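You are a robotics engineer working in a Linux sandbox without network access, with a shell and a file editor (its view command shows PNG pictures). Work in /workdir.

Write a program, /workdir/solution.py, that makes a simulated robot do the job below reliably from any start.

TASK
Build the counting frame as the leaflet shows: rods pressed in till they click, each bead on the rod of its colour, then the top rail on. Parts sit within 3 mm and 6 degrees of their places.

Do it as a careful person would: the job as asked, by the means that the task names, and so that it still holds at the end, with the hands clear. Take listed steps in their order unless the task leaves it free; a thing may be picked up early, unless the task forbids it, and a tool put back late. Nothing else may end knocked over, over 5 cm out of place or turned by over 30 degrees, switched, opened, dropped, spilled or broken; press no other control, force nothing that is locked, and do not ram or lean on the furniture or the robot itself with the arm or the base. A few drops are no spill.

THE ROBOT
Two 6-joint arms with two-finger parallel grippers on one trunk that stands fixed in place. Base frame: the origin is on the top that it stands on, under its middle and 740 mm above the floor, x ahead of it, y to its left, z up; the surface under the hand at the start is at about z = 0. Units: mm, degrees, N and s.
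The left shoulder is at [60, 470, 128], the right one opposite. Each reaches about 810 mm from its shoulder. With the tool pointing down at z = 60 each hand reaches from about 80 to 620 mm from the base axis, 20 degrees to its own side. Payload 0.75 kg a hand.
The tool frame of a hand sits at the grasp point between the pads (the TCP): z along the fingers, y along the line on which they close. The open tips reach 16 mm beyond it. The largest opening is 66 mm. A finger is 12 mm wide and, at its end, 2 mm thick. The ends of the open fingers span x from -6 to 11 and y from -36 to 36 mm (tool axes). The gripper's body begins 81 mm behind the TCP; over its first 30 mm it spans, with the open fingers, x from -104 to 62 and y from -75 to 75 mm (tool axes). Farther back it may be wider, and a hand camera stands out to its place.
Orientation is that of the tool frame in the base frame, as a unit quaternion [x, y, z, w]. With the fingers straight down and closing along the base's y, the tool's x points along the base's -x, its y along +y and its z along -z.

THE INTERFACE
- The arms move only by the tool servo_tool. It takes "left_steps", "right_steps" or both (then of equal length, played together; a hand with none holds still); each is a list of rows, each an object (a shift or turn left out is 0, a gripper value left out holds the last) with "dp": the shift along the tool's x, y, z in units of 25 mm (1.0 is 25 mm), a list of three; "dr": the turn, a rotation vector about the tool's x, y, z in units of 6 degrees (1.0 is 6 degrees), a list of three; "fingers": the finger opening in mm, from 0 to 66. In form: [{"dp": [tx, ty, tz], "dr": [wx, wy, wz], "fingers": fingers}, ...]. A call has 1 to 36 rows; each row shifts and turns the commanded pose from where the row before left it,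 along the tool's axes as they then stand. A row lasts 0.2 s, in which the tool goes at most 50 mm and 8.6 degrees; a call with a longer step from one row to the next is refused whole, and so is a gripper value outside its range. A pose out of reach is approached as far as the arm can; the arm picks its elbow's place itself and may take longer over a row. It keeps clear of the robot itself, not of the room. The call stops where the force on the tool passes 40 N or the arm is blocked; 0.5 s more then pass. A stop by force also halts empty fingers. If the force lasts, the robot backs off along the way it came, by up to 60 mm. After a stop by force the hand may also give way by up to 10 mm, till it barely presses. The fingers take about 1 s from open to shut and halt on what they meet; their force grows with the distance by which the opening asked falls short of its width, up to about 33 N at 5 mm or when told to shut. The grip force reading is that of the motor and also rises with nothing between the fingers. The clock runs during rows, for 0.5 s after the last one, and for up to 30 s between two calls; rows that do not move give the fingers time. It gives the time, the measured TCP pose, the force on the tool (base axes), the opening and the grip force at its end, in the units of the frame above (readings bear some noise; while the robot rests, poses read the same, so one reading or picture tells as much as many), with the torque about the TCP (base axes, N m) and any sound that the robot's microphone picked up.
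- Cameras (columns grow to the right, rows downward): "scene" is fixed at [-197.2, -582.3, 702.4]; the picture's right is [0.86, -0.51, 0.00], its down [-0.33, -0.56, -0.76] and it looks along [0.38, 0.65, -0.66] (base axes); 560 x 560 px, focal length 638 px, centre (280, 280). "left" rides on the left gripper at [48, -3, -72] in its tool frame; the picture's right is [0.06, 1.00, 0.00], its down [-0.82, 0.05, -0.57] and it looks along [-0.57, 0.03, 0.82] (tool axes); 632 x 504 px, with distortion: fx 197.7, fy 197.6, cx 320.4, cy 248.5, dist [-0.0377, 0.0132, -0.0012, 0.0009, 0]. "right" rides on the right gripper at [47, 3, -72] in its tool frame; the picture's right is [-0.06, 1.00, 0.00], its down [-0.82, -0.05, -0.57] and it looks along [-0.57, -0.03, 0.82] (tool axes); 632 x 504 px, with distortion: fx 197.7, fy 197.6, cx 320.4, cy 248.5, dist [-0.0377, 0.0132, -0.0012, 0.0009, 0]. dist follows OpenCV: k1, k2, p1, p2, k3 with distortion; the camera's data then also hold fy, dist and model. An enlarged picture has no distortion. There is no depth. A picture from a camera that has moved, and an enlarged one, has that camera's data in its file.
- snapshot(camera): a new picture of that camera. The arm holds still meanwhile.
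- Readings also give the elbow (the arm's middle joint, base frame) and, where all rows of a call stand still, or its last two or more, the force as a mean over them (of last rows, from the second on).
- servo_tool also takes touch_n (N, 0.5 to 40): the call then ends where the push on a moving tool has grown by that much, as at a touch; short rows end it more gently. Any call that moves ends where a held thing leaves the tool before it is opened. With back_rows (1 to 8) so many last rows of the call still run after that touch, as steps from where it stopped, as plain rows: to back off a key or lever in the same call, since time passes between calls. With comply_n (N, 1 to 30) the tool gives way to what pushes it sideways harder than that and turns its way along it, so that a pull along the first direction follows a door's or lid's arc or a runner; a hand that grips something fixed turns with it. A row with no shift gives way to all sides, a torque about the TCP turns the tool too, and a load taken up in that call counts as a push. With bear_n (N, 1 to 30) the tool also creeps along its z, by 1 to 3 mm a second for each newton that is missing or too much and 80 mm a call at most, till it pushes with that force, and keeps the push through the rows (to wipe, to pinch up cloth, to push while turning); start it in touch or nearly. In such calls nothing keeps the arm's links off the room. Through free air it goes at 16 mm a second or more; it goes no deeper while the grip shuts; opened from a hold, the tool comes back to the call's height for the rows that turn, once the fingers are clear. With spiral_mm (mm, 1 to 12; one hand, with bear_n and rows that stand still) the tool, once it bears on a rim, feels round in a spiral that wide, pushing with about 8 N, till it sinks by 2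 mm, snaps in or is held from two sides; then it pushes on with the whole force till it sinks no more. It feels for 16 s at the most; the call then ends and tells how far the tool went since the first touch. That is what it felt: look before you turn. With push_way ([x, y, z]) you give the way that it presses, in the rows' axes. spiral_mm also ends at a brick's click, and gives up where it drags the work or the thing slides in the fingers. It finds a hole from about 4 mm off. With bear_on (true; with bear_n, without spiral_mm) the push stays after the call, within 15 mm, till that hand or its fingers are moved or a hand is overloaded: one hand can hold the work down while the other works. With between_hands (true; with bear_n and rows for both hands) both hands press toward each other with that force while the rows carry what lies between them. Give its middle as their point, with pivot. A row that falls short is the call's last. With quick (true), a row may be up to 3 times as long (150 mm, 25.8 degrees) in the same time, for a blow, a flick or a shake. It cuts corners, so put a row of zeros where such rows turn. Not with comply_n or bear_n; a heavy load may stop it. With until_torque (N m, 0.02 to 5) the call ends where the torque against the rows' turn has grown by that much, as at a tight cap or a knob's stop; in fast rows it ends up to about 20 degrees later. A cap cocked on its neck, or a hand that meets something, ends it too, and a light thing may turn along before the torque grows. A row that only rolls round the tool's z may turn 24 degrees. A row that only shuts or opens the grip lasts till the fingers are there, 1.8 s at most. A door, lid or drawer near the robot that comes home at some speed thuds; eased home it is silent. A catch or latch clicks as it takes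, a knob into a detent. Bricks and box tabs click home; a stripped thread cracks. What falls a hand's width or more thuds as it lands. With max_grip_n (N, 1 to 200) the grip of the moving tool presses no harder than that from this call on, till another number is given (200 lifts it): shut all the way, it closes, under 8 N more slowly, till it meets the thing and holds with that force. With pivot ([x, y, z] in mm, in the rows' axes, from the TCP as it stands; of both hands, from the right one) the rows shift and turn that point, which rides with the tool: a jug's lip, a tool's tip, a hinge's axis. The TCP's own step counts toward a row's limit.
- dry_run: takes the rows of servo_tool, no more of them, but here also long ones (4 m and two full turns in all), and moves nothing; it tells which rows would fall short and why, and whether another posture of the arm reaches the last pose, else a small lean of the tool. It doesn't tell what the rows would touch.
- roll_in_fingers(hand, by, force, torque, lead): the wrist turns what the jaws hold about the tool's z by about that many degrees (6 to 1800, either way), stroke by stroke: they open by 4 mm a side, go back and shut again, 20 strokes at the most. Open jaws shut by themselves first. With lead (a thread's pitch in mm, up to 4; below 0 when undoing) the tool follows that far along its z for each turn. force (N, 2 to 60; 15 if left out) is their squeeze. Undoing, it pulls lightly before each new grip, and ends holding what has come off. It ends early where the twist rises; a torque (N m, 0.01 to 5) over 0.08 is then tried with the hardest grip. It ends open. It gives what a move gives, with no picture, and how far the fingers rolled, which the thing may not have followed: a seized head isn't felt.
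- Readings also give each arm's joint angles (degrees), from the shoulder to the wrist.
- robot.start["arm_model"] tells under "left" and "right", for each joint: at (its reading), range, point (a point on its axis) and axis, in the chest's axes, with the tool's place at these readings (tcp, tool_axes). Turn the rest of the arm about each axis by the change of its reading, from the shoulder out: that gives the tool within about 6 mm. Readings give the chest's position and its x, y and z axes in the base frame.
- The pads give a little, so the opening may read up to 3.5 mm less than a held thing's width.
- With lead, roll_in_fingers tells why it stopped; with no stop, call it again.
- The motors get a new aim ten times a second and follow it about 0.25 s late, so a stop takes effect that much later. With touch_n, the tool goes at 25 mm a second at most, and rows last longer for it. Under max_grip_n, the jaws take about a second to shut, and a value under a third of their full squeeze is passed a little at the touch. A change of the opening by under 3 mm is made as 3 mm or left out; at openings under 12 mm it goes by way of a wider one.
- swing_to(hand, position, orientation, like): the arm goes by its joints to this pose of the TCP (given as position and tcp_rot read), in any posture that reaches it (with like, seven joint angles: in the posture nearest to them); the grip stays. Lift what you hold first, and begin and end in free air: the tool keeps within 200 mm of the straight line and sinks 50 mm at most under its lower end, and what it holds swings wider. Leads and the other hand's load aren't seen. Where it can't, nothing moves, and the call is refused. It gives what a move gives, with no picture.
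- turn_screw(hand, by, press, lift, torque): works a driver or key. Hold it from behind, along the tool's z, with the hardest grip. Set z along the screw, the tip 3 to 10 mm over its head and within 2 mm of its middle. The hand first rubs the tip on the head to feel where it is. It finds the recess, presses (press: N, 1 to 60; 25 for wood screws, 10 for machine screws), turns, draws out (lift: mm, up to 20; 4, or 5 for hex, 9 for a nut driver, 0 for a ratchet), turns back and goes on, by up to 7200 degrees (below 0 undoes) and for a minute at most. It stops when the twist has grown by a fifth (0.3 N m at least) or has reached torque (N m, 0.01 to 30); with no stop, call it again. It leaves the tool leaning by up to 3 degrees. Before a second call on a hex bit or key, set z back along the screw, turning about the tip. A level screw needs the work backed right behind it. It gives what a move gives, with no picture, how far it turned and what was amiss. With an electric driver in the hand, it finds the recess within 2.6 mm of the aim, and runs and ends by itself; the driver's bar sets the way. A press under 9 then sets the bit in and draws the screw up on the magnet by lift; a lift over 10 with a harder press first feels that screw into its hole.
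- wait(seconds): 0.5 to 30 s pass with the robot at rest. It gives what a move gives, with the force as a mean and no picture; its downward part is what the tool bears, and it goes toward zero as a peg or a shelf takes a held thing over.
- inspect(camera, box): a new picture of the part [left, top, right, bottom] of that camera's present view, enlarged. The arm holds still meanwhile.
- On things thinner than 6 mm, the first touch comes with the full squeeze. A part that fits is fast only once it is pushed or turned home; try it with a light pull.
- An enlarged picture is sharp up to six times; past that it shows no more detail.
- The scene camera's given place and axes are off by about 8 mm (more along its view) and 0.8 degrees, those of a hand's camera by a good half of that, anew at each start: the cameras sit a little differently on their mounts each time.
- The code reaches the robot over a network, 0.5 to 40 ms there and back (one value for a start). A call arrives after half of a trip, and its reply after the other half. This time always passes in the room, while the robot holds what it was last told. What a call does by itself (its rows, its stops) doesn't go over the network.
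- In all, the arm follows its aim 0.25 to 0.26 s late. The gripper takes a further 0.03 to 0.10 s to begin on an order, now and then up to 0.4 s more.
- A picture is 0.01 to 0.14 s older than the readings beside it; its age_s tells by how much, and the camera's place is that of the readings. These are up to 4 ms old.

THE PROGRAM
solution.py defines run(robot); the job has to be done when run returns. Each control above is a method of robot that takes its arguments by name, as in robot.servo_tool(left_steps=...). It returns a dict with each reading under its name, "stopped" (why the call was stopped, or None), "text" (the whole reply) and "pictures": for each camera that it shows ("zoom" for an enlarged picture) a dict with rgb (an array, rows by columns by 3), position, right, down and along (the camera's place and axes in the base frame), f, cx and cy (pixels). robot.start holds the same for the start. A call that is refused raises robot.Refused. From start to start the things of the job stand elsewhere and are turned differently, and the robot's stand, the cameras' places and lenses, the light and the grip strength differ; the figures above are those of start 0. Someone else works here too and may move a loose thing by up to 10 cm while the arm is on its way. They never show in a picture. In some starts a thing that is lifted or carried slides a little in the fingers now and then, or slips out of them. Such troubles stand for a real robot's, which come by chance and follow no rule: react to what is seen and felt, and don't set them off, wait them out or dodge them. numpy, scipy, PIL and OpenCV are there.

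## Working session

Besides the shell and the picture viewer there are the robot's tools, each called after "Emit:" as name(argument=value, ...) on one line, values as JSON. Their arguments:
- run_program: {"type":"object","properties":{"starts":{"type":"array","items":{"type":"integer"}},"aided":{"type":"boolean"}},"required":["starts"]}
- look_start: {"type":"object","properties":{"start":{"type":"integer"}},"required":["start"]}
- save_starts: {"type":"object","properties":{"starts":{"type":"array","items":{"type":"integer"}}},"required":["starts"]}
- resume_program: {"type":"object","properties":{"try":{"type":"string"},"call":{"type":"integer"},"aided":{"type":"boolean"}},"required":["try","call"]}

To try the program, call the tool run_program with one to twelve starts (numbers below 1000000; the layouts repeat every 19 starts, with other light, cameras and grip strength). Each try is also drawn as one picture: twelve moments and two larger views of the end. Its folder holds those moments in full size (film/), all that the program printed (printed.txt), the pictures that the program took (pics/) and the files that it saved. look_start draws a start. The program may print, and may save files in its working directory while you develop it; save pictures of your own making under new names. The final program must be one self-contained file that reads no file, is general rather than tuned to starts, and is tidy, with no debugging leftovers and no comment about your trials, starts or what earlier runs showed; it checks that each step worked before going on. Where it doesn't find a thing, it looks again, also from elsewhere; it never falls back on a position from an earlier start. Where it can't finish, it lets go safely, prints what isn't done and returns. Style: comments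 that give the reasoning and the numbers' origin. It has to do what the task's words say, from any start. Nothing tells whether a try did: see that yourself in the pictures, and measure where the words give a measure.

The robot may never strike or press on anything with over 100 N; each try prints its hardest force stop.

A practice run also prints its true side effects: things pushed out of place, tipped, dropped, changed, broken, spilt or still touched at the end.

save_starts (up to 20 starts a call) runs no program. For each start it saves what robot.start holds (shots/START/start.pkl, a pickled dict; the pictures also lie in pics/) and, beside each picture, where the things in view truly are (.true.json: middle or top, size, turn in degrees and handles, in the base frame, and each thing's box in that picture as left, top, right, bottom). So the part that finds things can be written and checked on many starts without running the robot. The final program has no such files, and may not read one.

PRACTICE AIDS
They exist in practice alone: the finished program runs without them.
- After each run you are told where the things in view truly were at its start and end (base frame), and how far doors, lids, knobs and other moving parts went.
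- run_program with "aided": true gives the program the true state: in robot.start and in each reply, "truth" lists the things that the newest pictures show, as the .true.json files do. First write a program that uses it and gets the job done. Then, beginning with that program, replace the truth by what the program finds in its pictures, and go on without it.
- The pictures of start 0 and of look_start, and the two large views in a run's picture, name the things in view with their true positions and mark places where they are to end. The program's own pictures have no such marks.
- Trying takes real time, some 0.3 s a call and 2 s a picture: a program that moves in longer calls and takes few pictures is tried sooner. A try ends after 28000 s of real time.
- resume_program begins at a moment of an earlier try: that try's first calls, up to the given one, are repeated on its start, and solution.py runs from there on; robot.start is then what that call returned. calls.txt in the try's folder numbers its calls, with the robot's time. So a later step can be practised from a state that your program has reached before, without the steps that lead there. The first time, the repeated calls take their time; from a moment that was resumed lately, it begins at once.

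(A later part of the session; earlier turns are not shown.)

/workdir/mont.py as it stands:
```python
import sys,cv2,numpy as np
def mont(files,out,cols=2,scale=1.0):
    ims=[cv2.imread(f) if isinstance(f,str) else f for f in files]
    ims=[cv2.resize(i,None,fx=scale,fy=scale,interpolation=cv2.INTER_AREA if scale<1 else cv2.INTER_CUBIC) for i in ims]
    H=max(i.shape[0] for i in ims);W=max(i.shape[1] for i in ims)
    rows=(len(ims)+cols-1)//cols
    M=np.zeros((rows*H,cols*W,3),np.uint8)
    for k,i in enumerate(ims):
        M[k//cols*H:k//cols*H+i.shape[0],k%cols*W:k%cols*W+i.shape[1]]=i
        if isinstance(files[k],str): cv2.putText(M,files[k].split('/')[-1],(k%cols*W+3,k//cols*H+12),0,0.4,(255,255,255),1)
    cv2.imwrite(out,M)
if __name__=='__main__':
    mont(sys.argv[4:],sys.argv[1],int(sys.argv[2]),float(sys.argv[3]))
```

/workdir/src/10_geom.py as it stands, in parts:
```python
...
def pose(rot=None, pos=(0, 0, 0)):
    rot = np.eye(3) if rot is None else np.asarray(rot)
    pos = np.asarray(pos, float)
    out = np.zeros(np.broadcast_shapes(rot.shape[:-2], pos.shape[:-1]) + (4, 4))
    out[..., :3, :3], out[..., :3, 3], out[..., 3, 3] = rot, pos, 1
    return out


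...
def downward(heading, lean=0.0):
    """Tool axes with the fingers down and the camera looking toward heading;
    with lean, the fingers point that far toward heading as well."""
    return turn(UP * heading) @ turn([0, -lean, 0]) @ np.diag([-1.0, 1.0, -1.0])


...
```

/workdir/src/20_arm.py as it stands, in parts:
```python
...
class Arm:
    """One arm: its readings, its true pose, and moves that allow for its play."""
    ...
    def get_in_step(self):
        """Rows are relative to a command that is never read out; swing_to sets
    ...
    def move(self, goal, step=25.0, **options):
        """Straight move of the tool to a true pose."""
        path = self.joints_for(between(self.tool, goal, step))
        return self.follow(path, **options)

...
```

```bash
cd /workdir; cat > dev/e6.py <<'EOF'
import pickle
def slim(r): return {k:v for k,v in r.items() if k not in('pictures',)}
def run(robot):
    np.set_printoptions(precision=2,suppress=True,linewidth=200)
    L=Arm(robot,'left');R=Arm(robot,'right'); S={'start':robot.start,'views':[]}
    for A in (L,R):
        A.get_in_step(); s=A.sign
        A.move(pose(downward(0),[280,s*330,330]),step=40)
    S['scene']=robot.snapshot(camera='scene')
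    for A in (L,R):
        s=A.sign
        for j,(x,y,z,hd) in enumerate([(300,250,330,0),(300,330,330,80),(130,250,330,0),(250,120,300,-90)]):
            ok=A.move(pose(downward(s*hd),[x,s*y,z]),step=40,rest=2)
            if not ok: print('fail',A.side,j,A.reply['text'][-300:])
            r=robot.snapshot(camera=A.side)
            S['views'].append(dict(side=A.side,pic=r['pictures'][A.side],truth=r.get('truth'),q=A.q,r=slim(A.reply)))
            if j==2:
                r=robot.inspect(camera=A.side,box=[225,150,425,310])
                S[A.side+'_tips']=dict(pic=r['pictures']['zoom'],width=A.width)
        A.move(pose(downward(0),[280,s*330,330]),step=40)
    pickle.dump(S,open('log.pkl','wb'))
EOF
cat src/10_geom.py src/20_arm.py dev/e6.py > solution.py
```

```text
(no output)
```

Emit:
run_program(starts=[0,2,4,9,12,16], aided=true)

```text
start 0: the program ran to its end; ended at 36 s after 25 calls; force stops 0; side effects: none; picture: runs/008_start0/film.png
truly, at the start (base frame, mm): counting frame base middle [137.0, 50.0, 14.0], turned 110.0 degrees; top rail middle [-34.0, 193.0, 7.0], turned 153.0 degrees; bead middle [190.0, -144.0, 12.0], turned -104.0 degrees; bead middle [173.0, -197.0, 12.0], turned -104.0 degrees; bead middle [161.0, -251.0, 12.0], turned -104.0 degrees; bead middle [242.0, -154.0, 12.0], turned -104.0 degrees; bead middle [235.0, -210.0, 12.0], turned -104.0 degrees; bead middle [215.0, -268.0, 12.0], turned -104.0 degrees; bead middle [304.0, -170.0, 12.0], turned -104.0 degrees; bead middle [289.0, -228.0, 12.0], turned -104.0 degrees; bead middle [273.0, -281.0, 12.0], turned -104.0 degrees; rod middle [286.0, 268.0, 69.0], turned -90.0 degrees; rod middle [286.0, 218.0, 69.0], turned -90.0 degrees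; rod middle [287.0, 168.0, 69.0], turned -90.0 degrees; leaflet middle [470.0, 106.0, 133.0], turned -91.0 degrees; bead tray middle [231.0, -212.0, 6.0], turned -104.0 degrees
truly, at the end (base frame, mm): counting frame base middle [137.0, 50.0, 14.0], turned 110.0 degrees; top rail middle [-34.0, 193.0, 7.0], turned 153.0 degrees; bead middle [190.0, -144.0, 12.0], turned -104.0 degrees; bead middle [173.0, -197.0, 12.0], turned -104.0 degrees; bead middle [161.0, -251.0, 12.0], turned -104.0 degrees; bead middle [242.0, -154.0, 12.0], turned -104.0 degrees; bead middle [235.0, -210.0, 12.0], turned -104.0 degrees; bead middle [215.0, -268.0, 12.0], turned -104.0 degrees; bead middle [304.0, -170.0, 12.0], turned -104.0 degrees; bead middle [289.0, -228.0, 12.0], turned -104.0 degrees; bead middle [273.0, -281.0, 12.0], turned -104.0 degrees; rod middle [286.0, 268.0, 69.0], turned -90.0 degrees; rod middle [286.0, 218.0, 69.0], turned -90.0 degrees; rod middle [287.0, 168.0, 69.0], turned -90.0 degrees; rod block middle [286.0, 218.0, 14.0], turned -90.0 degrees; bead tray middle [231.0, -212.0, 6.0], turned -104.0 degrees

start 2: the program ran to its end; ended at 35 s after 25 calls; force stops 0; side effects: none; picture: runs/008_start2/film.png
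truly, at the start (base frame, mm): counting frame base middle [410.0, 34.0, 14.0], turned 24.0 degrees; top rail middle [337.0, 326.0, 7.0], turned 137.0 degrees; bead middle [257.0, -207.0, 12.0], turned -61.0 degrees; bead middle [282.0, -258.0, 12.0], turned -61.0 degrees; bead middle [309.0, -306.0, 12.0], turned -61.0 degrees; bead middle [303.0, -179.0, 12.0], turned -61.0 degrees; bead middle [335.0, -226.0, 12.0], turned -61.0 degrees; bead middle [361.0, -282.0, 12.0], turned -61.0 degrees; bead middle [359.0, -149.0, 12.0], turned -61.0 degrees; bead middle [387.0, -202.0, 12.0], turned -61.0 degrees; bead middle [412.0, -252.0, 12.0], turned -61.0 degrees; rod middle [536.0, 359.0, 69.0], turned -94.0 degrees; rod middle [533.0, 309.0, 69.0], turned -94.0 degrees; rod middle [529.0, 259.0, 69.0], turned -94.0 degrees; bead tray middle [333.0, -229.0, 6.0], turned -61.0 degrees; rod block middle [533.0, 309.0, 14.0], turned -94.0 degrees
truly, at the end (base frame, mm): counting frame base middle [410.0, 34.0, 14.0], turned 24.0 degrees; top rail middle [337.0, 326.0, 7.0], turned 137.0 degrees; bead middle [257.0, -207.0, 12.0], turned -61.0 degrees; bead middle [282.0, -258.0, 12.0], turned -61.0 degrees; bead middle [309.0, -306.0, 12.0], turned -61.0 degrees; bead middle [303.0, -179.0, 12.0], turned -61.0 degrees; bead middle [335.0, -226.0, 12.0], turned -61.0 degrees; bead middle [361.0, -282.0, 12.0], turned -61.0 degrees; bead middle [359.0, -149.0, 12.0], turned -61.0 degrees; bead middle [387.0, -202.0, 12.0], turned -61.0 degrees; bead middle [412.0, -252.0, 12.0], turned -61.0 degrees; rod middle [536.0, 359.0, 69.0], turned -94.0 degrees; rod middle [533.0, 309.0, 69.0], turned -94.0 degrees; rod middle [529.0, 259.0, 69.0], turned -94.0 degrees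; bead tray middle [333.0, -229.0, 6.0], turned -61.0 degrees; rod block middle [533.0, 309.0, 14.0], turned -94.0 degrees

start 4: the program ran to its end; ended at 36 s after 25 calls; force stops 0; side effects: none; picture: runs/008_start4/film.png
truly, at the start (base frame, mm): counting frame base middle [190.0, 25.0, 14.0], turned 109.0 degrees; top rail middle [120.0, 320.0, 7.0], turned -53.0 degrees; bead middle [136.0, -226.0, 12.0], turned -79.0 degrees; bead middle [144.0, -282.0, 12.0], turned -79.0 degrees; bead middle [156.0, -336.0, 12.0], turned -79.0 degrees; bead middle [188.0, -213.0, 12.0], turned -79.0 degrees; bead middle [205.0, -267.0, 12.0], turned -79.0 degrees; bead middle [212.0, -328.0, 12.0], turned -79.0 degrees; bead middle [250.0, -201.0, 12.0], turned -79.0 degrees; bead middle [262.0, -261.0, 12.0], turned -79.0 degrees; bead middle [270.0, -315.0, 12.0], turned -79.0 degrees; rod middle [310.0, 336.0, 69.0], turned -88.0 degrees; rod middle [312.0, 286.0, 69.0], turned -88.0 degrees; rod middle [314.0, 236.0, 69.0], turned -88.0 degrees; leaflet middle [501.0, 41.0, 133.0], turned -78.0 degrees; bead tray middle [202.0, -270.0, 6.0], turned -79.0 degrees
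truly, at the end (base frame, mm): counting frame base middle [190.0, 25.0, 14.0], turned 109.0 degrees; top rail middle [120.0, 320.0, 7.0], turned -53.0 degrees; bead middle [136.0, -226.0, 12.0], turned -79.0 degrees; bead middle [144.0, -282.0, 12.0], turned -79.0 degrees; bead middle [156.0, -336.0, 12.0], turned -79.0 degrees; bead middle [188.0, -213.0, 12.0], turned -79.0 degrees; bead middle [205.0, -267.0, 12.0], turned -79.0 degrees; bead middle [212.0, -328.0, 12.0], turned -79.0 degrees; bead middle [250.0, -201.0, 12.0], turned -79.0 degrees; bead middle [262.0, -261.0, 12.0], turned -79.0 degrees; bead middle [270.0, -315.0, 12.0], turned -79.0 degrees; rod middle [312.0, 286.0, 69.0], turned -88.0 degrees; rod middle [314.0, 236.0, 69.0], turned -88.0 degrees; rod block middle [312.0, 286.0, 14.0], turned -88.0 degrees; bead tray middle [202.0, -270.0, 6.0], turned -79.0 degrees; leaflet middle [501.0, 41.0, 133.0], turned -78.0 degrees

start 9: the program ran to its end; ended at 35 s after 25 calls; force stops 0; side effects: none; picture: runs/008_start9/film.png
truly, at the start (base frame, mm): counting frame base middle [271.0, 66.0, 14.0], turned 169.0 degrees; top rail middle [170.0, -74.0, 7.0], turned -17.0 degrees; bead middle [190.0, -203.0, 12.0], turned -116.0 degrees; bead middle [162.0, -252.0, 12.0], turned -116.0 degrees; bead middle [138.0, -302.0, 12.0], turned -116.0 degrees; bead middle [239.0, -225.0, 12.0], turned -116.0 degrees; bead middle [219.0, -277.0, 12.0], turned -116.0 degrees; bead middle [188.0, -330.0, 12.0], turned -116.0 degrees; bead middle [296.0, -253.0, 12.0], turned -116.0 degrees; bead middle [268.0, -307.0, 12.0], turned -116.0 degrees; bead middle [242.0, -355.0, 12.0], turned -116.0 degrees; rod middle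 [211.0, 346.0, 69.0], turned -70.0 degrees; rod middle [229.0, 299.0, 69.0], turned -70.0 degrees; rod middle [246.0, 252.0, 69.0], turned -70.0 degrees; leaflet middle [556.0, 34.0, 133.0], turned -91.0 degrees; bead tray middle [215.0, -278.0, 6.0], turned -116.0 degrees
truly, at the end (base frame, mm): counting frame base middle [271.0, 66.0, 14.0], turned 169.0 degrees; top rail middle [170.0, -74.0, 7.0], turned -17.0 degrees; bead middle [190.0, -203.0, 12.0], turned -116.0 degrees; bead middle [162.0, -252.0, 12.0], turned -116.0 degrees; bead middle [138.0, -302.0, 12.0], turned -116.0 degrees; bead middle [239.0, -225.0, 12.0], turned -116.0 degrees; bead middle [219.0, -277.0, 12.0], turned -116.0 degrees; bead middle [188.0, -330.0, 12.0], turned -116.0 degrees; bead middle [296.0, -253.0, 12.0], turned -116.0 degrees; bead middle [268.0, -307.0, 12.0], turned -116.0 degrees; bead middle [242.0, -355.0, 12.0], turned -116.0 degrees; rod middle [211.0, 346.0, 69.0], turned -70.0 degrees; rod middle [229.0, 299.0, 69.0], turned -70.0 degrees; rod middle [246.0, 252.0, 69.0], turned -70.0 degrees; rod block middle [229.0, 299.0, 14.0], turned -70.0 degrees; bead tray middle [215.0, -278.0, 6.0], turned -116.0 degrees

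start 12: the program ran to its end; ended at 36 s after 25 calls; force stops 0; side effects: none; picture: runs/008_start12/film.png
truly, at the start (base frame, mm): counting frame base middle [224.0, 177.0, 14.0], turned 55.0 degrees; top rail middle [452.0, 58.0, 7.0], turned -87.0 degrees; bead middle [194.0, -58.0, 12.0], turned -101.0 degrees; bead middle [180.0, -113.0, 12.0], turned -101.0 degrees; bead middle [170.0, -167.0, 12.0], turned -101.0 degrees; bead middle [247.0, -66.0, 12.0], turned -101.0 degrees; bead middle [242.0, -122.0, 12.0], turned -101.0 degrees; bead middle [226.0, -182.0, 12.0], turned -101.0 degrees; bead middle [310.0, -79.0, 12.0], turned -101.0 degrees; bead middle [297.0, -138.0, 12.0], turned -101.0 degrees; bead middle [284.0, -192.0, 12.0], turned -101.0 degrees; rod middle [403.0, 308.0, 69.0], turned -85.0 degrees; rod middle [407.0, 258.0, 69.0], turned -85.0 degrees; rod middle [411.0, 209.0, 69.0], turned -85.0 degrees; bead tray middle [239.0, -124.0, 6.0], turned -101.0 degrees; leaflet middle [603.0, -20.0, 133.0], turned -96.0 degrees
truly, at the end (base frame, mm): counting frame base middle [224.0, 177.0, 14.0], turned 55.0 degrees; top rail middle [452.0, 58.0, 7.0], turned -87.0 degrees; bead middle [194.0, -58.0, 12.0], turned -101.0 degrees; bead middle [180.0, -113.0, 12.0], turned -101.0 degrees; bead middle [170.0, -167.0, 12.0], turned -101.0 degrees; bead middle [247.0, -66.0, 12.0], turned -101.0 degrees; bead middle [242.0, -122.0, 12.0], turned -101.0 degrees; bead middle [226.0, -182.0, 12.0], turned -101.0 degrees; bead middle [310.0, -79.0, 12.0], turned -101.0 degrees; bead middle [297.0, -138.0, 12.0], turned -101.0 degrees; bead middle [284.0, -192.0, 12.0], turned -101.0 degrees; rod middle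 [403.0, 308.0, 69.0], turned -85.0 degrees; rod middle [407.0, 258.0, 69.0], turned -85.0 degrees; rod middle [411.0, 209.0, 69.0], turned -85.0 degrees; rod block middle [407.0, 258.0, 14.0], turned -85.0 degrees; bead tray middle [239.0, -124.0, 6.0], turned -101.0 degrees

start 16: the program ran to its end; ended at 35 s after 25 calls; force stops 0; side effects: none; picture: runs/008_start16/film.png
truly, at the start (base frame, mm): counting frame base middle [199.0, 250.0, 14.0], turned -82.0 degrees; top rail middle [325.0, -46.0, 7.0], turned 90.0 degrees; bead middle [46.0, -177.0, 12.0], turned -77.0 degrees; bead middle [56.0, -232.0, 12.0], turned -77.0 degrees; bead middle [69.0, -286.0, 12.0], turned -77.0 degrees; bead middle [97.0, -162.0, 12.0], turned -77.0 degrees; bead middle [116.0, -215.0, 12.0], turned -77.0 degrees; bead middle [125.0, -276.0, 12.0], turned -77.0 degrees; bead middle [159.0, -148.0, 12.0], turned -77.0 degrees; bead middle [172.0, -207.0, 12.0], turned -77.0 degrees; bead middle [183.0, -261.0, 12.0], turned -77.0 degrees; rod middle [330.0, 291.0, 69.0], turned -96.0 degrees; rod middle [324.0, 241.0, 69.0], turned -96.0 degrees; rod middle [319.0, 192.0, 69.0], turned -96.0 degrees; rod block middle [324.0, 241.0, 14.0], turned -96.0 degrees; leaflet middle [489.0, -31.0, 133.0], turned -93.0 degrees
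truly, at the end (base frame, mm): counting frame base middle [199.0, 250.0, 14.0], turned -82.0 degrees; top rail middle [325.0, -46.0, 7.0], turned 90.0 degrees; bead middle [46.0, -177.0, 12.0], turned -77.0 degrees; bead middle [56.0, -232.0, 12.0], turned -77.0 degrees; bead middle [69.0, -286.0, 12.0], turned -77.0 degrees; bead middle [97.0, -162.0, 12.0], turned -77.0 degrees; bead middle [116.0, -215.0, 12.0], turned -77.0 degrees; bead middle [125.0, -276.0, 12.0], turned -77.0 degrees; bead middle [159.0, -148.0, 12.0], turned -77.0 degrees; bead middle [172.0, -207.0, 12.0], turned -77.0 degrees; bead middle [183.0, -261.0, 12.0], turned -77.0 degrees; rod middle [330.0, 291.0, 69.0], turned -96.0 degrees; rod middle [324.0, 241.0, 69.0], turned -96.0 degrees; rod middle [319.0, 192.0, 69.0], turned -96.0 degrees; rod block middle [324.0, 241.0, 14.0], turned -96.0 degrees; bead tray middle [113.0, -218.0, 6.0], turned -77.0 degrees
```

```bash
cd /workdir; ls runs; P=$(ls -d runs/*_start12)/pics; ls $P; python3 mont.py v/a.png 3 0.7 $(ls $P/0[0-9][1-9]_left.png $P/0[1-9]0_left.png $P/0[0-9][1-9]_right.png $P/0[1-9]0_right.png 2>/dev/null)
```

```text
002_start1
003_start18
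003_start6
004_start1
005_start1
006_start1
007_start3
008_start0
008_start12
008_start16
008_start2
008_start4
008_start9
000_left.json
000_left.png
000_right.json
000_right.png
000_scene.json
000_scene.png
006_scene.json
006_scene.png
008_left.json
008_left.png
010_left.json
010_left.png
013_left.json
013_left.png
014_zoom.json
014_zoom.png
017_left.json
017_left.png
020_right.json
020_right.png
023_right.json
023_right.png
025_right.json
025_right.png
026_zoom.json
026_zoom.png
029_right.json
029_right.png
```

View /workdir/v/a.png

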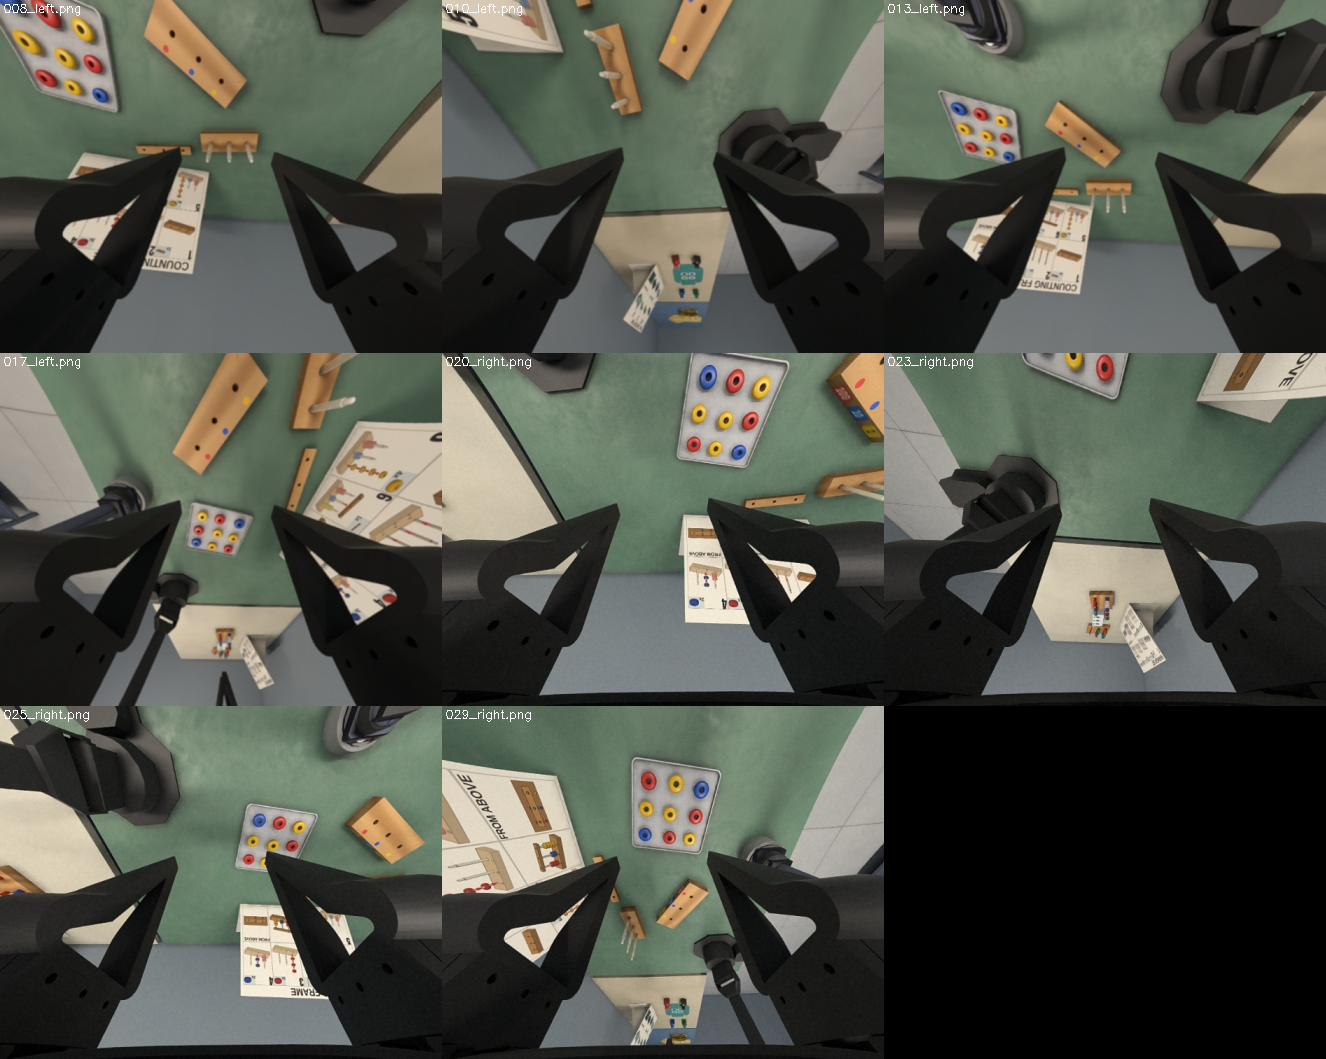

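```bash
cd /workdir && ls -la . src dev v runs | head -120 && cat src/10_geom.py
```

```text
.:
total 56
drwxr-xr-x  9 agent agent  4096 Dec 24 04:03 .
drwxr-xr-x 22 root  root   4096 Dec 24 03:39 ..
drwxr-xr-x  2 agent agent  4096 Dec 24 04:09 dev
-rw-r--r--  1 agent agent   742 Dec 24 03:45 mont.py
drwxr-xr-x  2 agent agent  4096 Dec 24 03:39 pics
drwxr-xr-x 15 agent agent  4096 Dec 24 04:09 runs
drwxr-xr-x 21 agent agent  4096 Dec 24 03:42 shots
-rw-r--r--  1 agent agent 12275 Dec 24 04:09 solution.py
drwxr-xr-x  2 agent agent  4096 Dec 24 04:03 src
drwxr-xr-x  3 agent agent  4096 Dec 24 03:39 start0
drwxr-xr-x  2 agent agent  4096 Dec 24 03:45 v

dev:
total 64
drwxr-xr-x 2 agent agent 4096 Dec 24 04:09 .
drwxr-xr-x 9 agent agent 4096 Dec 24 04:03 ..
-rw-r--r-- 1 agent agent 1613 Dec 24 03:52 a1.py
-rw-r--r-- 1 agent agent 1270 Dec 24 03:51 a2.py
-rw-r--r-- 1 agent agent 1492 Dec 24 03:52 a3.py
-rw-r--r-- 1 agent agent  970 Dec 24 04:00 a4.py
-rw-r--r-- 1 agent agent 1439 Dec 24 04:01 a5.py
-rw-r--r-- 1 agent agent 2473 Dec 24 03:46 e1.py
-rw-r--r-- 1 agent agent 1676 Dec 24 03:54 e2.py
-rw-r--r-- 1 agent agent 1651 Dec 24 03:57 e3.py
-rw-r--r-- 1 agent agent 1676 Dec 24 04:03 e4.py
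-rw-r--r-- 1 agent agent 1396 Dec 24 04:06 e5.py
-rw-r--r-- 1 agent agent 1120 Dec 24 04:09 e6.py
-rw-r--r-- 1 agent agent 1396 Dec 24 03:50 kin.py
-rw-r--r-- 1 agent agent 1779 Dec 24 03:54 lib0.py
-rw-r--r-- 1 agent agent 4028 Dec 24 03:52 vis0.py

runs:
total 60
drwxr-xr-x 15 agent agent 4096 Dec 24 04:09 .
drwxr-xr-x  9 agent agent 4096 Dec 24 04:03 ..
drwxr-xr-x  4 agent agent 4096 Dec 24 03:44 002_start1
drwxr-xr-x  4 agent agent 4096 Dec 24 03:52 003_start18
drwxr-xr-x  4 agent agent 4096 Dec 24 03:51 003_start6
drwxr-xr-x  4 agent agent 4096 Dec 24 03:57 004_start1
drwxr-xr-x  4 agent agent 4096 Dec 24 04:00 005_start1
drwxr-xr-x  4 agent agent 4096 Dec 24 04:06 006_start1
drwxr-xr-x  4 agent agent 4096 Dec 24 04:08 007_start3
drwxr-xr-x  4 agent agent 4096 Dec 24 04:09 008_start0
drwxr-xr-x  4 agent agent 4096 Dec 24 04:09 008_start12
drwxr-xr-x  4 agent agent 4096 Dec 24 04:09 008_start16
drwxr-xr-x  4 agent agent 4096 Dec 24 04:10 008_start2
drwxr-xr-x  4 agent agent 4096 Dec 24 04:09 008_start4
drwxr-xr-x  4 agent agent 4096 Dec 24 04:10 008_start9

src:
total 24
drwxr-xr-x 2 agent agent 4096 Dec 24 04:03 .
drwxr-xr-x 9 agent agent 4096 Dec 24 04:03 ..
-rw-r--r-- 1 agent agent 2524 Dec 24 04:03 10_geom.py
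-rw-r--r-- 1 agent agent 8631 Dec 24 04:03 20_arm.py

v:
total 11412
drwxr-xr-x 2 agent agent    4096 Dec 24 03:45 .
drwxr-xr-x 9 agent agent    4096 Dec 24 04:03 ..
-rw-r--r-- 1 agent agent 1631505 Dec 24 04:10 a.png
-rw-r--r-- 1 agent agent 1182749 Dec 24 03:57 b.png
-rw-r--r-- 1 agent agent 1847601 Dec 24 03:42 sc0.png
-rw-r--r-- 1 agent agent 1861130 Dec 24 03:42 sc1.png
-rw-r--r-- 1 agent agent 1896509 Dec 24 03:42 sc2.png
-rw-r--r-- 1 agent agent 1835658 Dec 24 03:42 sc3.png
-rw-r--r-- 1 agent agent 1402994 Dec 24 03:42 sc4.png
import cv2
import numpy as np
from scipy.ndimage import gaussian_filter1d
from scipy.optimize import least_squares
from scipy.spatial.transform import Rotation

# ------------------------------------------------------------------ geometry
# Lengths are in mm and angles in degrees; a pose is a 4 x 4 matrix.

UP = np.array([0.0, 0.0, 1.0])


def pose(rot=None, pos=(0, 0, 0)):
    rot = np.eye(3) if rot is None else np.asarray(rot)
    pos = np.asarray(pos, float)
    out = np.zeros(np.broadcast_shapes(rot.shape[:-2], pos.shape[:-1]) + (4, 4))
    out[..., :3, :3], out[..., :3, 3], out[..., 3, 3] = rot, pos, 1
    return out


def inv(m):
    return np.linalg.inv(m)


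def apply(m, points):
    return np.asarray(points, float) @ m[:3, :3].T + m[:3, 3]


def turn(vec):
    """Rotation matrix (or a stack of them) of a rotation vector."""
    return Rotation.from_rotvec(vec, degrees=True).as_matrix()


def turn_of(rot):
    return Rotation.from_matrix(rot).as_rotvec(degrees=True)


def nudge(x):
    """Pose of a small shift x[:3] and turn x[3:]."""
    return pose(turn(x[3:]), x[:3])


def flat(x, y, yaw, z=0.0):
    """Pose of a thing that stands level."""
    return pose(turn(UP * yaw), (x, y, z))


def shifted(m, by):
    return pose(pos=by) @ m


def yaw_of(m):
    return np.degrees(np.arctan2(m[1, 0], m[0, 0]))


def unit(v):
    return v / (np.linalg.norm(v, axis=-1, keepdims=True) + 1e-12)


def wrap(angle):
    return (angle + 180) % 360 - 180


def angle_about(axis, u, v):
    """Signed turn about axis that takes u to v."""
    along = (u @ axis) * (v @ axis)
    return np.degrees(np.arctan2(np.cross(u, v) @ axis, np.sum(u * v, -1) - along))


def angle_between(u, v):
    return np.degrees(np.arccos(np.clip(np.sum(unit(u) * unit(v), -1), -1, 1)))


def downward(heading, lean=0.0):
    """Tool axes with the fingers down and the camera looking toward heading;
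    with lean, the fingers point that far toward heading as well."""
    return turn(UP * heading) @ turn([0, -lean, 0]) @ np.diag([-1.0, 1.0, -1.0])


def between(a, b, step=25.0, swing=7.0):
    """Poses along the straight way from a (left out) to b."""
    vec = turn_of(a[:3, :3].T @ b[:3, :3])
    way = b[:3, 3] - a[:3, 3]
    count = int(max(np.linalg.norm(way) / step, np.linalg.norm(vec) / swing)) + 1
    share = np.arange(1, count + 1)[:, None] / count
    return pose(a[:3, :3] @ turn(share * vec), a[:3, 3] + share * way)


class Trouble(Exception):
    """A step did not work; the caller may look again and retry."""
```

```bash
cd /workdir && cat src/20_arm.py && cat dev/vis0.py
```

```text
# ------------------------------------------------------------------ the arms

JOINTS = [0, 1, 3, 4, 5, 6]   # the third of the seven readings has no range


class Chain:
    """Kinematics of one arm, from robot.start["arm_model"]."""

    def __init__(self, start, side):
        model = start["arm_model"][side]
        chest = pose(Rotation.from_matrix(np.array(start["chest axes"]).T).as_matrix(),
                     start["chest position"])
        self.at = np.array(model["at"])[JOINTS]
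        self.limits = np.array(model["range"])[JOINTS]
        self.points = apply(chest, np.array(model["point"])[JOINTS])
        self.axes = unit(np.array(model["axis"])[JOINTS] @ chest[:3, :3].T)
        self.home = chest @ pose(Rotation.from_matrix(np.array(model["tool_axes"]).T).as_matrix(),
                                 model["tcp"])
        self.shoulder = self.points[1]

    def spin(self, joint, angle):
        return turn(np.multiply.outer(angle - self.at[joint], self.axes[joint]))

    def forward(self, q):
        m = np.eye(4)
        for j, point in enumerate(self.points):
            rot = self.spin(j, np.asarray(q)[..., j])
            m = m @ pose(rot, point - rot @ point)
        return m @ self.home

    def inverse(self, tool):
        """Joint angles for a pose or a stack of poses, elbow up and wrist bent
        down as at the start. The three wrist axes meet in one point, so that
        point fixes the first three joints. Out of reach, the elbow comes out
        straight, which in_range refuses."""
        tools = tool.reshape(-1, 4, 4)
        shoulder, elbow, wrist = self.points[[1, 2, 4]]
        upper, fore = np.linalg.norm(elbow - shoulder), np.linalg.norm(wrist - elbow)
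        goal = (tools @ np.append(apply(inv(self.home), wrist), 1))[:, :3] - shoulder

        def inner_angle(span):
            return np.degrees(np.arccos(np.clip(
                (upper ** 2 + fore ** 2 - span ** 2) / (2 * upper * fore), -1, 1)))

        q = np.tile(self.at, (len(tools), 1))
        q[:, 0] += angle_about(self.axes[0], wrist - shoulder, goal)
        q[:, 2] += inner_angle(np.linalg.norm(wrist - shoulder)) - inner_angle(np.linalg.norm(goal, axis=1))
        folded = elbow - shoulder + self.spin(2, q[:, 2]) @ (wrist - elbow)
        q[:, 1] += angle_about(self.axes[1], folded, np.einsum("nji,nj->ni", self.spin(0, q[:, 0]), goal))
        arm = self.spin(0, q[:, 0]) @ self.spin(1, q[:, 1]) @ self.spin(2, q[:, 2])
        rest = arm.transpose(0, 2, 1) @ tools[:, :3, :3]
        home_x, _, home_z = self.home[:3, :3].T
        q[:, 3] += angle_about(self.axes[3], home_z, rest[:, :, 2])
        q[:, 4] += angle_between(wrist - elbow, rest[:, :, 2]) - angle_between(wrist - elbow, home_z)
        rest = (self.spin(3, q[:, 3]) @ self.spin(4, q[:, 4])).transpose(0, 2, 1) @ rest
        q[:, 5] += angle_about(self.axes[5], home_x, rest[:, :, 0])
        return wrap(q).reshape(tool.shape[:-2] + (6,))

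    def in_range(self, q):
        """The joints keep 5 degrees from their ends (their play is up to 3),
        and elbow and wrist stay bent, away from their singular postures."""
        inside = np.all((q > self.limits[:, 0] + 5) & (q < self.limits[:, 1] - 5), -1)
        return inside & (q[..., 2] > 22) & (q[..., 4] > 15)

    def jacobian(self, q, point=(0, 0, 0)):
        """Shift of a point of the tool and turn of the tool per degree of each joint."""
        now, moved = self.forward(q), self.forward(q + 0.01 * np.eye(6))
        shift = (moved @ np.append(point, 1))[:, :3] - apply(now, point)
        return np.hstack([shift, turn_of(moved[:, :3, :3] @ now[:3, :3].T)]).T / 0.01


class Arm:
    """One arm: its readings, its true pose, and moves that allow for its play."""

    def __init__(self, robot, side):
        self.robot, self.side = robot, side
        self.sign = 1 if side == "left" else -1
        self.chain = Chain(robot.start, side)
        self.zero = np.zeros(6)       # true minus read joint angles, set by calibrate
        self.read(robot.start)
        camera = robot.start["pictures"][side]
        axes = Rotation.from_matrix(np.array([camera[k] for k in ("right", "down", "along")]).T)
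        self.mount = inv(self.chain.home) @ pose(axes.as_matrix(), camera["position"])
        # Friction keeps each joint this far behind its command while it turns
        # down (row 0) or up (row 1); the shoulder also sags. Learnt on the way.
        self.lag = np.array([[-0.25, -2.0, -0.7, -0.25, -0.35, -0.4],
                             [0.2, -0.1, 0.15, 0.25, 0.25, 0.3]])
        self.command, self.in_step = self.q.copy(), False

    def read(self, reply):
        """Joint readings come in steps of 0.1 degrees, which is 0.9 mm at the
        hand; the TCP reading (0.1 mm) refines them."""
        self.reply = reply
        q = np.array(reply[self.side + "_joint angles"])[JOINTS]
        now = self.chain.forward(q)
        rot = Rotation.from_quat(reply[self.side + "_tcp_rot"]).as_matrix()
        miss = np.r_[reply[self.side + "_position"] - now[:3, 3], turn_of(rot @ now[:3, :3].T)]
        weight = 1 / np.array([0.1, 0.1, 0.1, 0.05, 0.05, 0.05])
        system = np.vstack([self.chain.jacobian(q) * weight[:, None], np.eye(6) / 0.04])
        self.q = q + np.linalg.lstsq(system, np.r_[miss * weight, np.zeros(6)], rcond=None)[0]
        self.width = reply[self.side + "_width"]
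        self.force = np.array(reply[self.side + "_contact_force"])

    @property
    def tool(self):
        return self.chain.forward(self.q + self.zero)

    def joints_for(self, tool):
        return self.chain.inverse(tool) - self.zero

    def reaches(self, tool):
        return self.chain.in_range(self.joints_for(tool))

    def send(self, commands, fingers=None, rest=0, **options):
        """Play joint commands as rows, one row each unless it would be too long."""
        last, rows = self.chain.forward(self.command), []
        for goal in self.chain.forward(np.array(commands)):
            for nxt in between(last, goal, step=45, swing=8.4):
                change = inv(last) @ nxt
                rows.append({"dp": (change[:3, 3] / 25).tolist(),
                             "dr": (turn_of(change[:3, :3]) / 6).tolist()})
                last = nxt
        if fingers is not None:
            rows[0]["fingers"] = float(fingers)
        rows += [{}] * rest
        for first in range(0, len(rows), 36):
            reply = self.robot.servo_tool(**{self.side + "_steps": rows[first:first + 36]}, **options)
            self.read(reply)
            if reply["stopped"] or "out of reach" in reply["text"]:
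                # The robot has put its command back to about where the tool is.
                self.command, self.in_step = self.q.copy(), False
                return False
        self.command = np.array(commands[-1])
        return True

    def get_in_step(self):
        """Rows are relative to a command that is never read out; swing_to sets
        it outright. For free air only."""
        if not self.in_step:
            goal = self.chain.forward(self.q + self.lag.mean(0))
            self.command = self.q + self.lag.mean(0)
            self.read(self.robot.swing_to(hand=self.side, position=goal[:3, 3].tolist(),
                                          orientation=Rotation.from_matrix(goal[:3, :3]).as_quat().tolist()))
            self.in_step = True

    def follow(self, path, learn=True, **options):
        """Go through joint angles, each joint commanded ahead by its lag. A
        joint that is already in place keeps its command and so stays put."""
        start, reached, command, commands = self.q, self.q, self.command, []
        way = np.zeros(6, int)
        for q in path:
            moves = np.abs(q - reached) > 0.06
            way = np.where(moves, q > reached, way)
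            command = np.where(moves, q + self.lag[way, range(6)], command)
            reached = np.where(moves, q, reached)
            commands.append(command)
        done = self.send(commands, **options)
        if done and learn and self.in_step:
            steady = (self.q - start) * (2 * way - 1) > 0.3
            error = self.command - self.q - self.lag[way, range(6)]
            self.lag[way, range(6)] += np.where(steady, 0.5 * error, 0)
        return done

    def move(self, goal, step=25.0, **options):
        """Straight move of the tool to a true pose."""
        path = self.joints_for(between(self.tool, goal, step))
        return self.follow(path, **options)

    def grip(self, opening, rest=1, **options):
        return self.send([self.command], fingers=opening, rest=rest, **options)

import numpy as np, cv2
from scipy.spatial.transform import Rotation as Rot
from scipy.ndimage import map_coordinates, gaussian_filter1d
def T(R=None,p=None):
    M=np.eye(4)
    if R is not None: M[:3,:3]=R
    if p is not None: M[:3,3]=p
    return M
def inv(M): return T(M[:3,:3].T,-M[:3,:3].T@M[:3,3])
def app(M,P): return np.asarray(P,float)@M[:3,:3].T+M[:3,3]
def rz(a): return Rot.from_euler('z',a,degrees=True).as_matrix()
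def rv(v): return Rot.from_rotvec(v,degrees=True).as_matrix()
def vr(R): return Rot.from_matrix(R).as_rotvec(degrees=True)
class Pic:
    def __init__(s,d):
        s.rgb=d['rgb']; s.f=np.array([d['f'],d.get('fy',d['f'])]); s.c=np.array([d['cx'],d['cy']])-0.5
        s.dist=np.array(d.get('dist',[0]*5),float)
        s.T=T(Rot.from_matrix(np.array([d['right'],d['down'],d['along']]).T).as_matrix(),d['position'])
        s.img=s.rgb.astype(np.float32)
    def px(s,P):
        P=np.asarray(P,float); z=np.maximum(P[...,2],1e-3); x=P[...,0]/z;y=P[...,1]/z
        k1,k2,p1,p2,k3=s.dist; r2=x*x+y*y; g=1+r2*(k1+r2*(k2+r2*k3))
        return np.stack([x*g+2*p1*x*y+p2*(r2+2*x*x),y*g+p1*(r2+2*y*y)+2*p2*x*y],-1)*s.f+s.c
    def ray(s,uv):
        uv=np.asarray(uv,float); n=(uv-s.c)/s.f; P=np.concatenate([n,np.ones(n.shape[:-1]+(1,))],-1)
        for _ in range(8): P[...,:2]+=(uv-s.px(P))/s.f
        return P
    def at(s,uv):
        uv=np.asarray(uv,np.float32); sh=uv.shape[:-1]; u=uv.reshape(-1,2)
        return np.stack([map_coordinates(s.img[...,k],[u[:,1],u[:,0]],order=1,mode='nearest') for k in range(3)],-1).reshape(sh+(3,))
def circle(c,r,n=24):
    a=np.arange(n)*2*np.pi/n
    d=np.stack([np.cos(a),np.sin(a),0*a],1)
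    return np.array(c)+r*d, d
def line(a,b,out,n):
    t=(np.arange(n)+.5)/n
    return np.array(a)+t[:,None]*(np.array(b,float)-a), np.tile(np.array(out,float),(n,1))
def base_model(pitch=62,dy=-28,rh=5.6,rd=6,L=105,W=38):
    parts=[line([-L,W,28],[L,W,28],[0,1,0],50),line([-L,-W,28],[L,-W,28],[0,-1,0],50),line([L,-W,28],[L,W,28],[1,0,0],24),line([-L,-W,28],[-L,W,28],[-1,0,0],24)]
    parts+=[circle([k*pitch,0,28],rh,16) for k in(-1,0,1)]+[circle([k*pitch,dy,28],rd,16) for k in(-1,0,1)]
    return np.vstack([p[0] for p in parts]),np.vstack([p[1] for p in parts]),np.concatenate([[i]*len(p[0]) for i,p in enumerate(parts)])
def edges(pic,M,P,N,reach):
    uv=pic.px(app(M,P)); tan=np.cross([0,0,1],N)
    t=pic.px(app(M,P+0.2*tan))-uv; t/=np.linalg.norm(t,axis=1)[:,None]+1e-9
    n=np.stack([t[:,1],-t[:,0]],1); n*=np.sign(((pic.px(app(M,P+0.2*N))-uv)*n).sum(1))[:,None]
    s=np.arange(-reach-2,reach+2.01,0.25)
    pr=sum(pic.at(uv[:,None]+s[None,:,None]*n[:,None]+k*t[:,None]) for k in(-1,0,1))/3
    g=np.linalg.norm(gaussian_filter1d(pr,3,axis=1,order=1),axis=2)*4
    g2=g*np.exp(-0.5*(s/reach)**2); g2[:,:8]=0;g2[:,-8:]=0
    i=g2.argmax(1);a=np.arange(len(i))
    for _ in range(3):
        i=np.clip(i+np.array([g[a,i-1],g[a,i],g[a,i+1]]).argmax(0)-1,2,len(s)-3)
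    d=(g[a,i-1]-g[a,i+1])/(2*(g[a,i-1]-2*g[a,i]+g[a,i+1])-1e-9)
    off=s[i]+0.25*np.clip(d,-1,1)
    H,W=pic.rgb.shape[:2]
    ok=(g[a,i]>4)&(uv[:,0]>5)&(uv[:,0]<W-5)&(uv[:,1]>5)&(uv[:,1]<H-5)&(pr[:,[0,-1]].max(2).max(1)>60)
    return uv+off[:,None]*n,n,ok
def fit(pic,M,P,N,reaches=(5,3,2,1.5)):
    from scipy.optimize import least_squares
    for reach in reaches:
        e,n,ok=edges(pic,M,P,N,reach)
        if ok.sum()<20: return None
        f=lambda x:((pic.px(app(M@T(rv(x[3:]),x[:3]),P[ok]))-e[ok])*n[ok]).sum(1)
        r=least_squares(f,np.zeros(6),loss='cauchy',f_scale=reach/6)
        M=M@T(rv(r.x[3:]),r.x[:3])
    res=np.full(len(P),np.nan);res[ok]=r.fun
    return M,res,e,ok
def blobs(pic):
    I=cv2.GaussianBlur(pic.img,(0,0),0.6);R,G,B=I[...,0],I[...,1],I[...,2]
    out={}
    for name,m in dict(r=(R>1.9*G)&(R>70)&(G<1.4*B+10),b=(B>1.5*R)&(B>1.25*G)&(B>60),y=(G>2.3*B)&(G>0.72*R)&(R>G)&(G>80)).items():
        n,lab,st,c=cv2.connectedComponentsWithStats(m.astype(np.uint8))
        out[name]=[(c[i],st[i,4]) for i in range(1,n) if st[i,4]>8]
    return out
```

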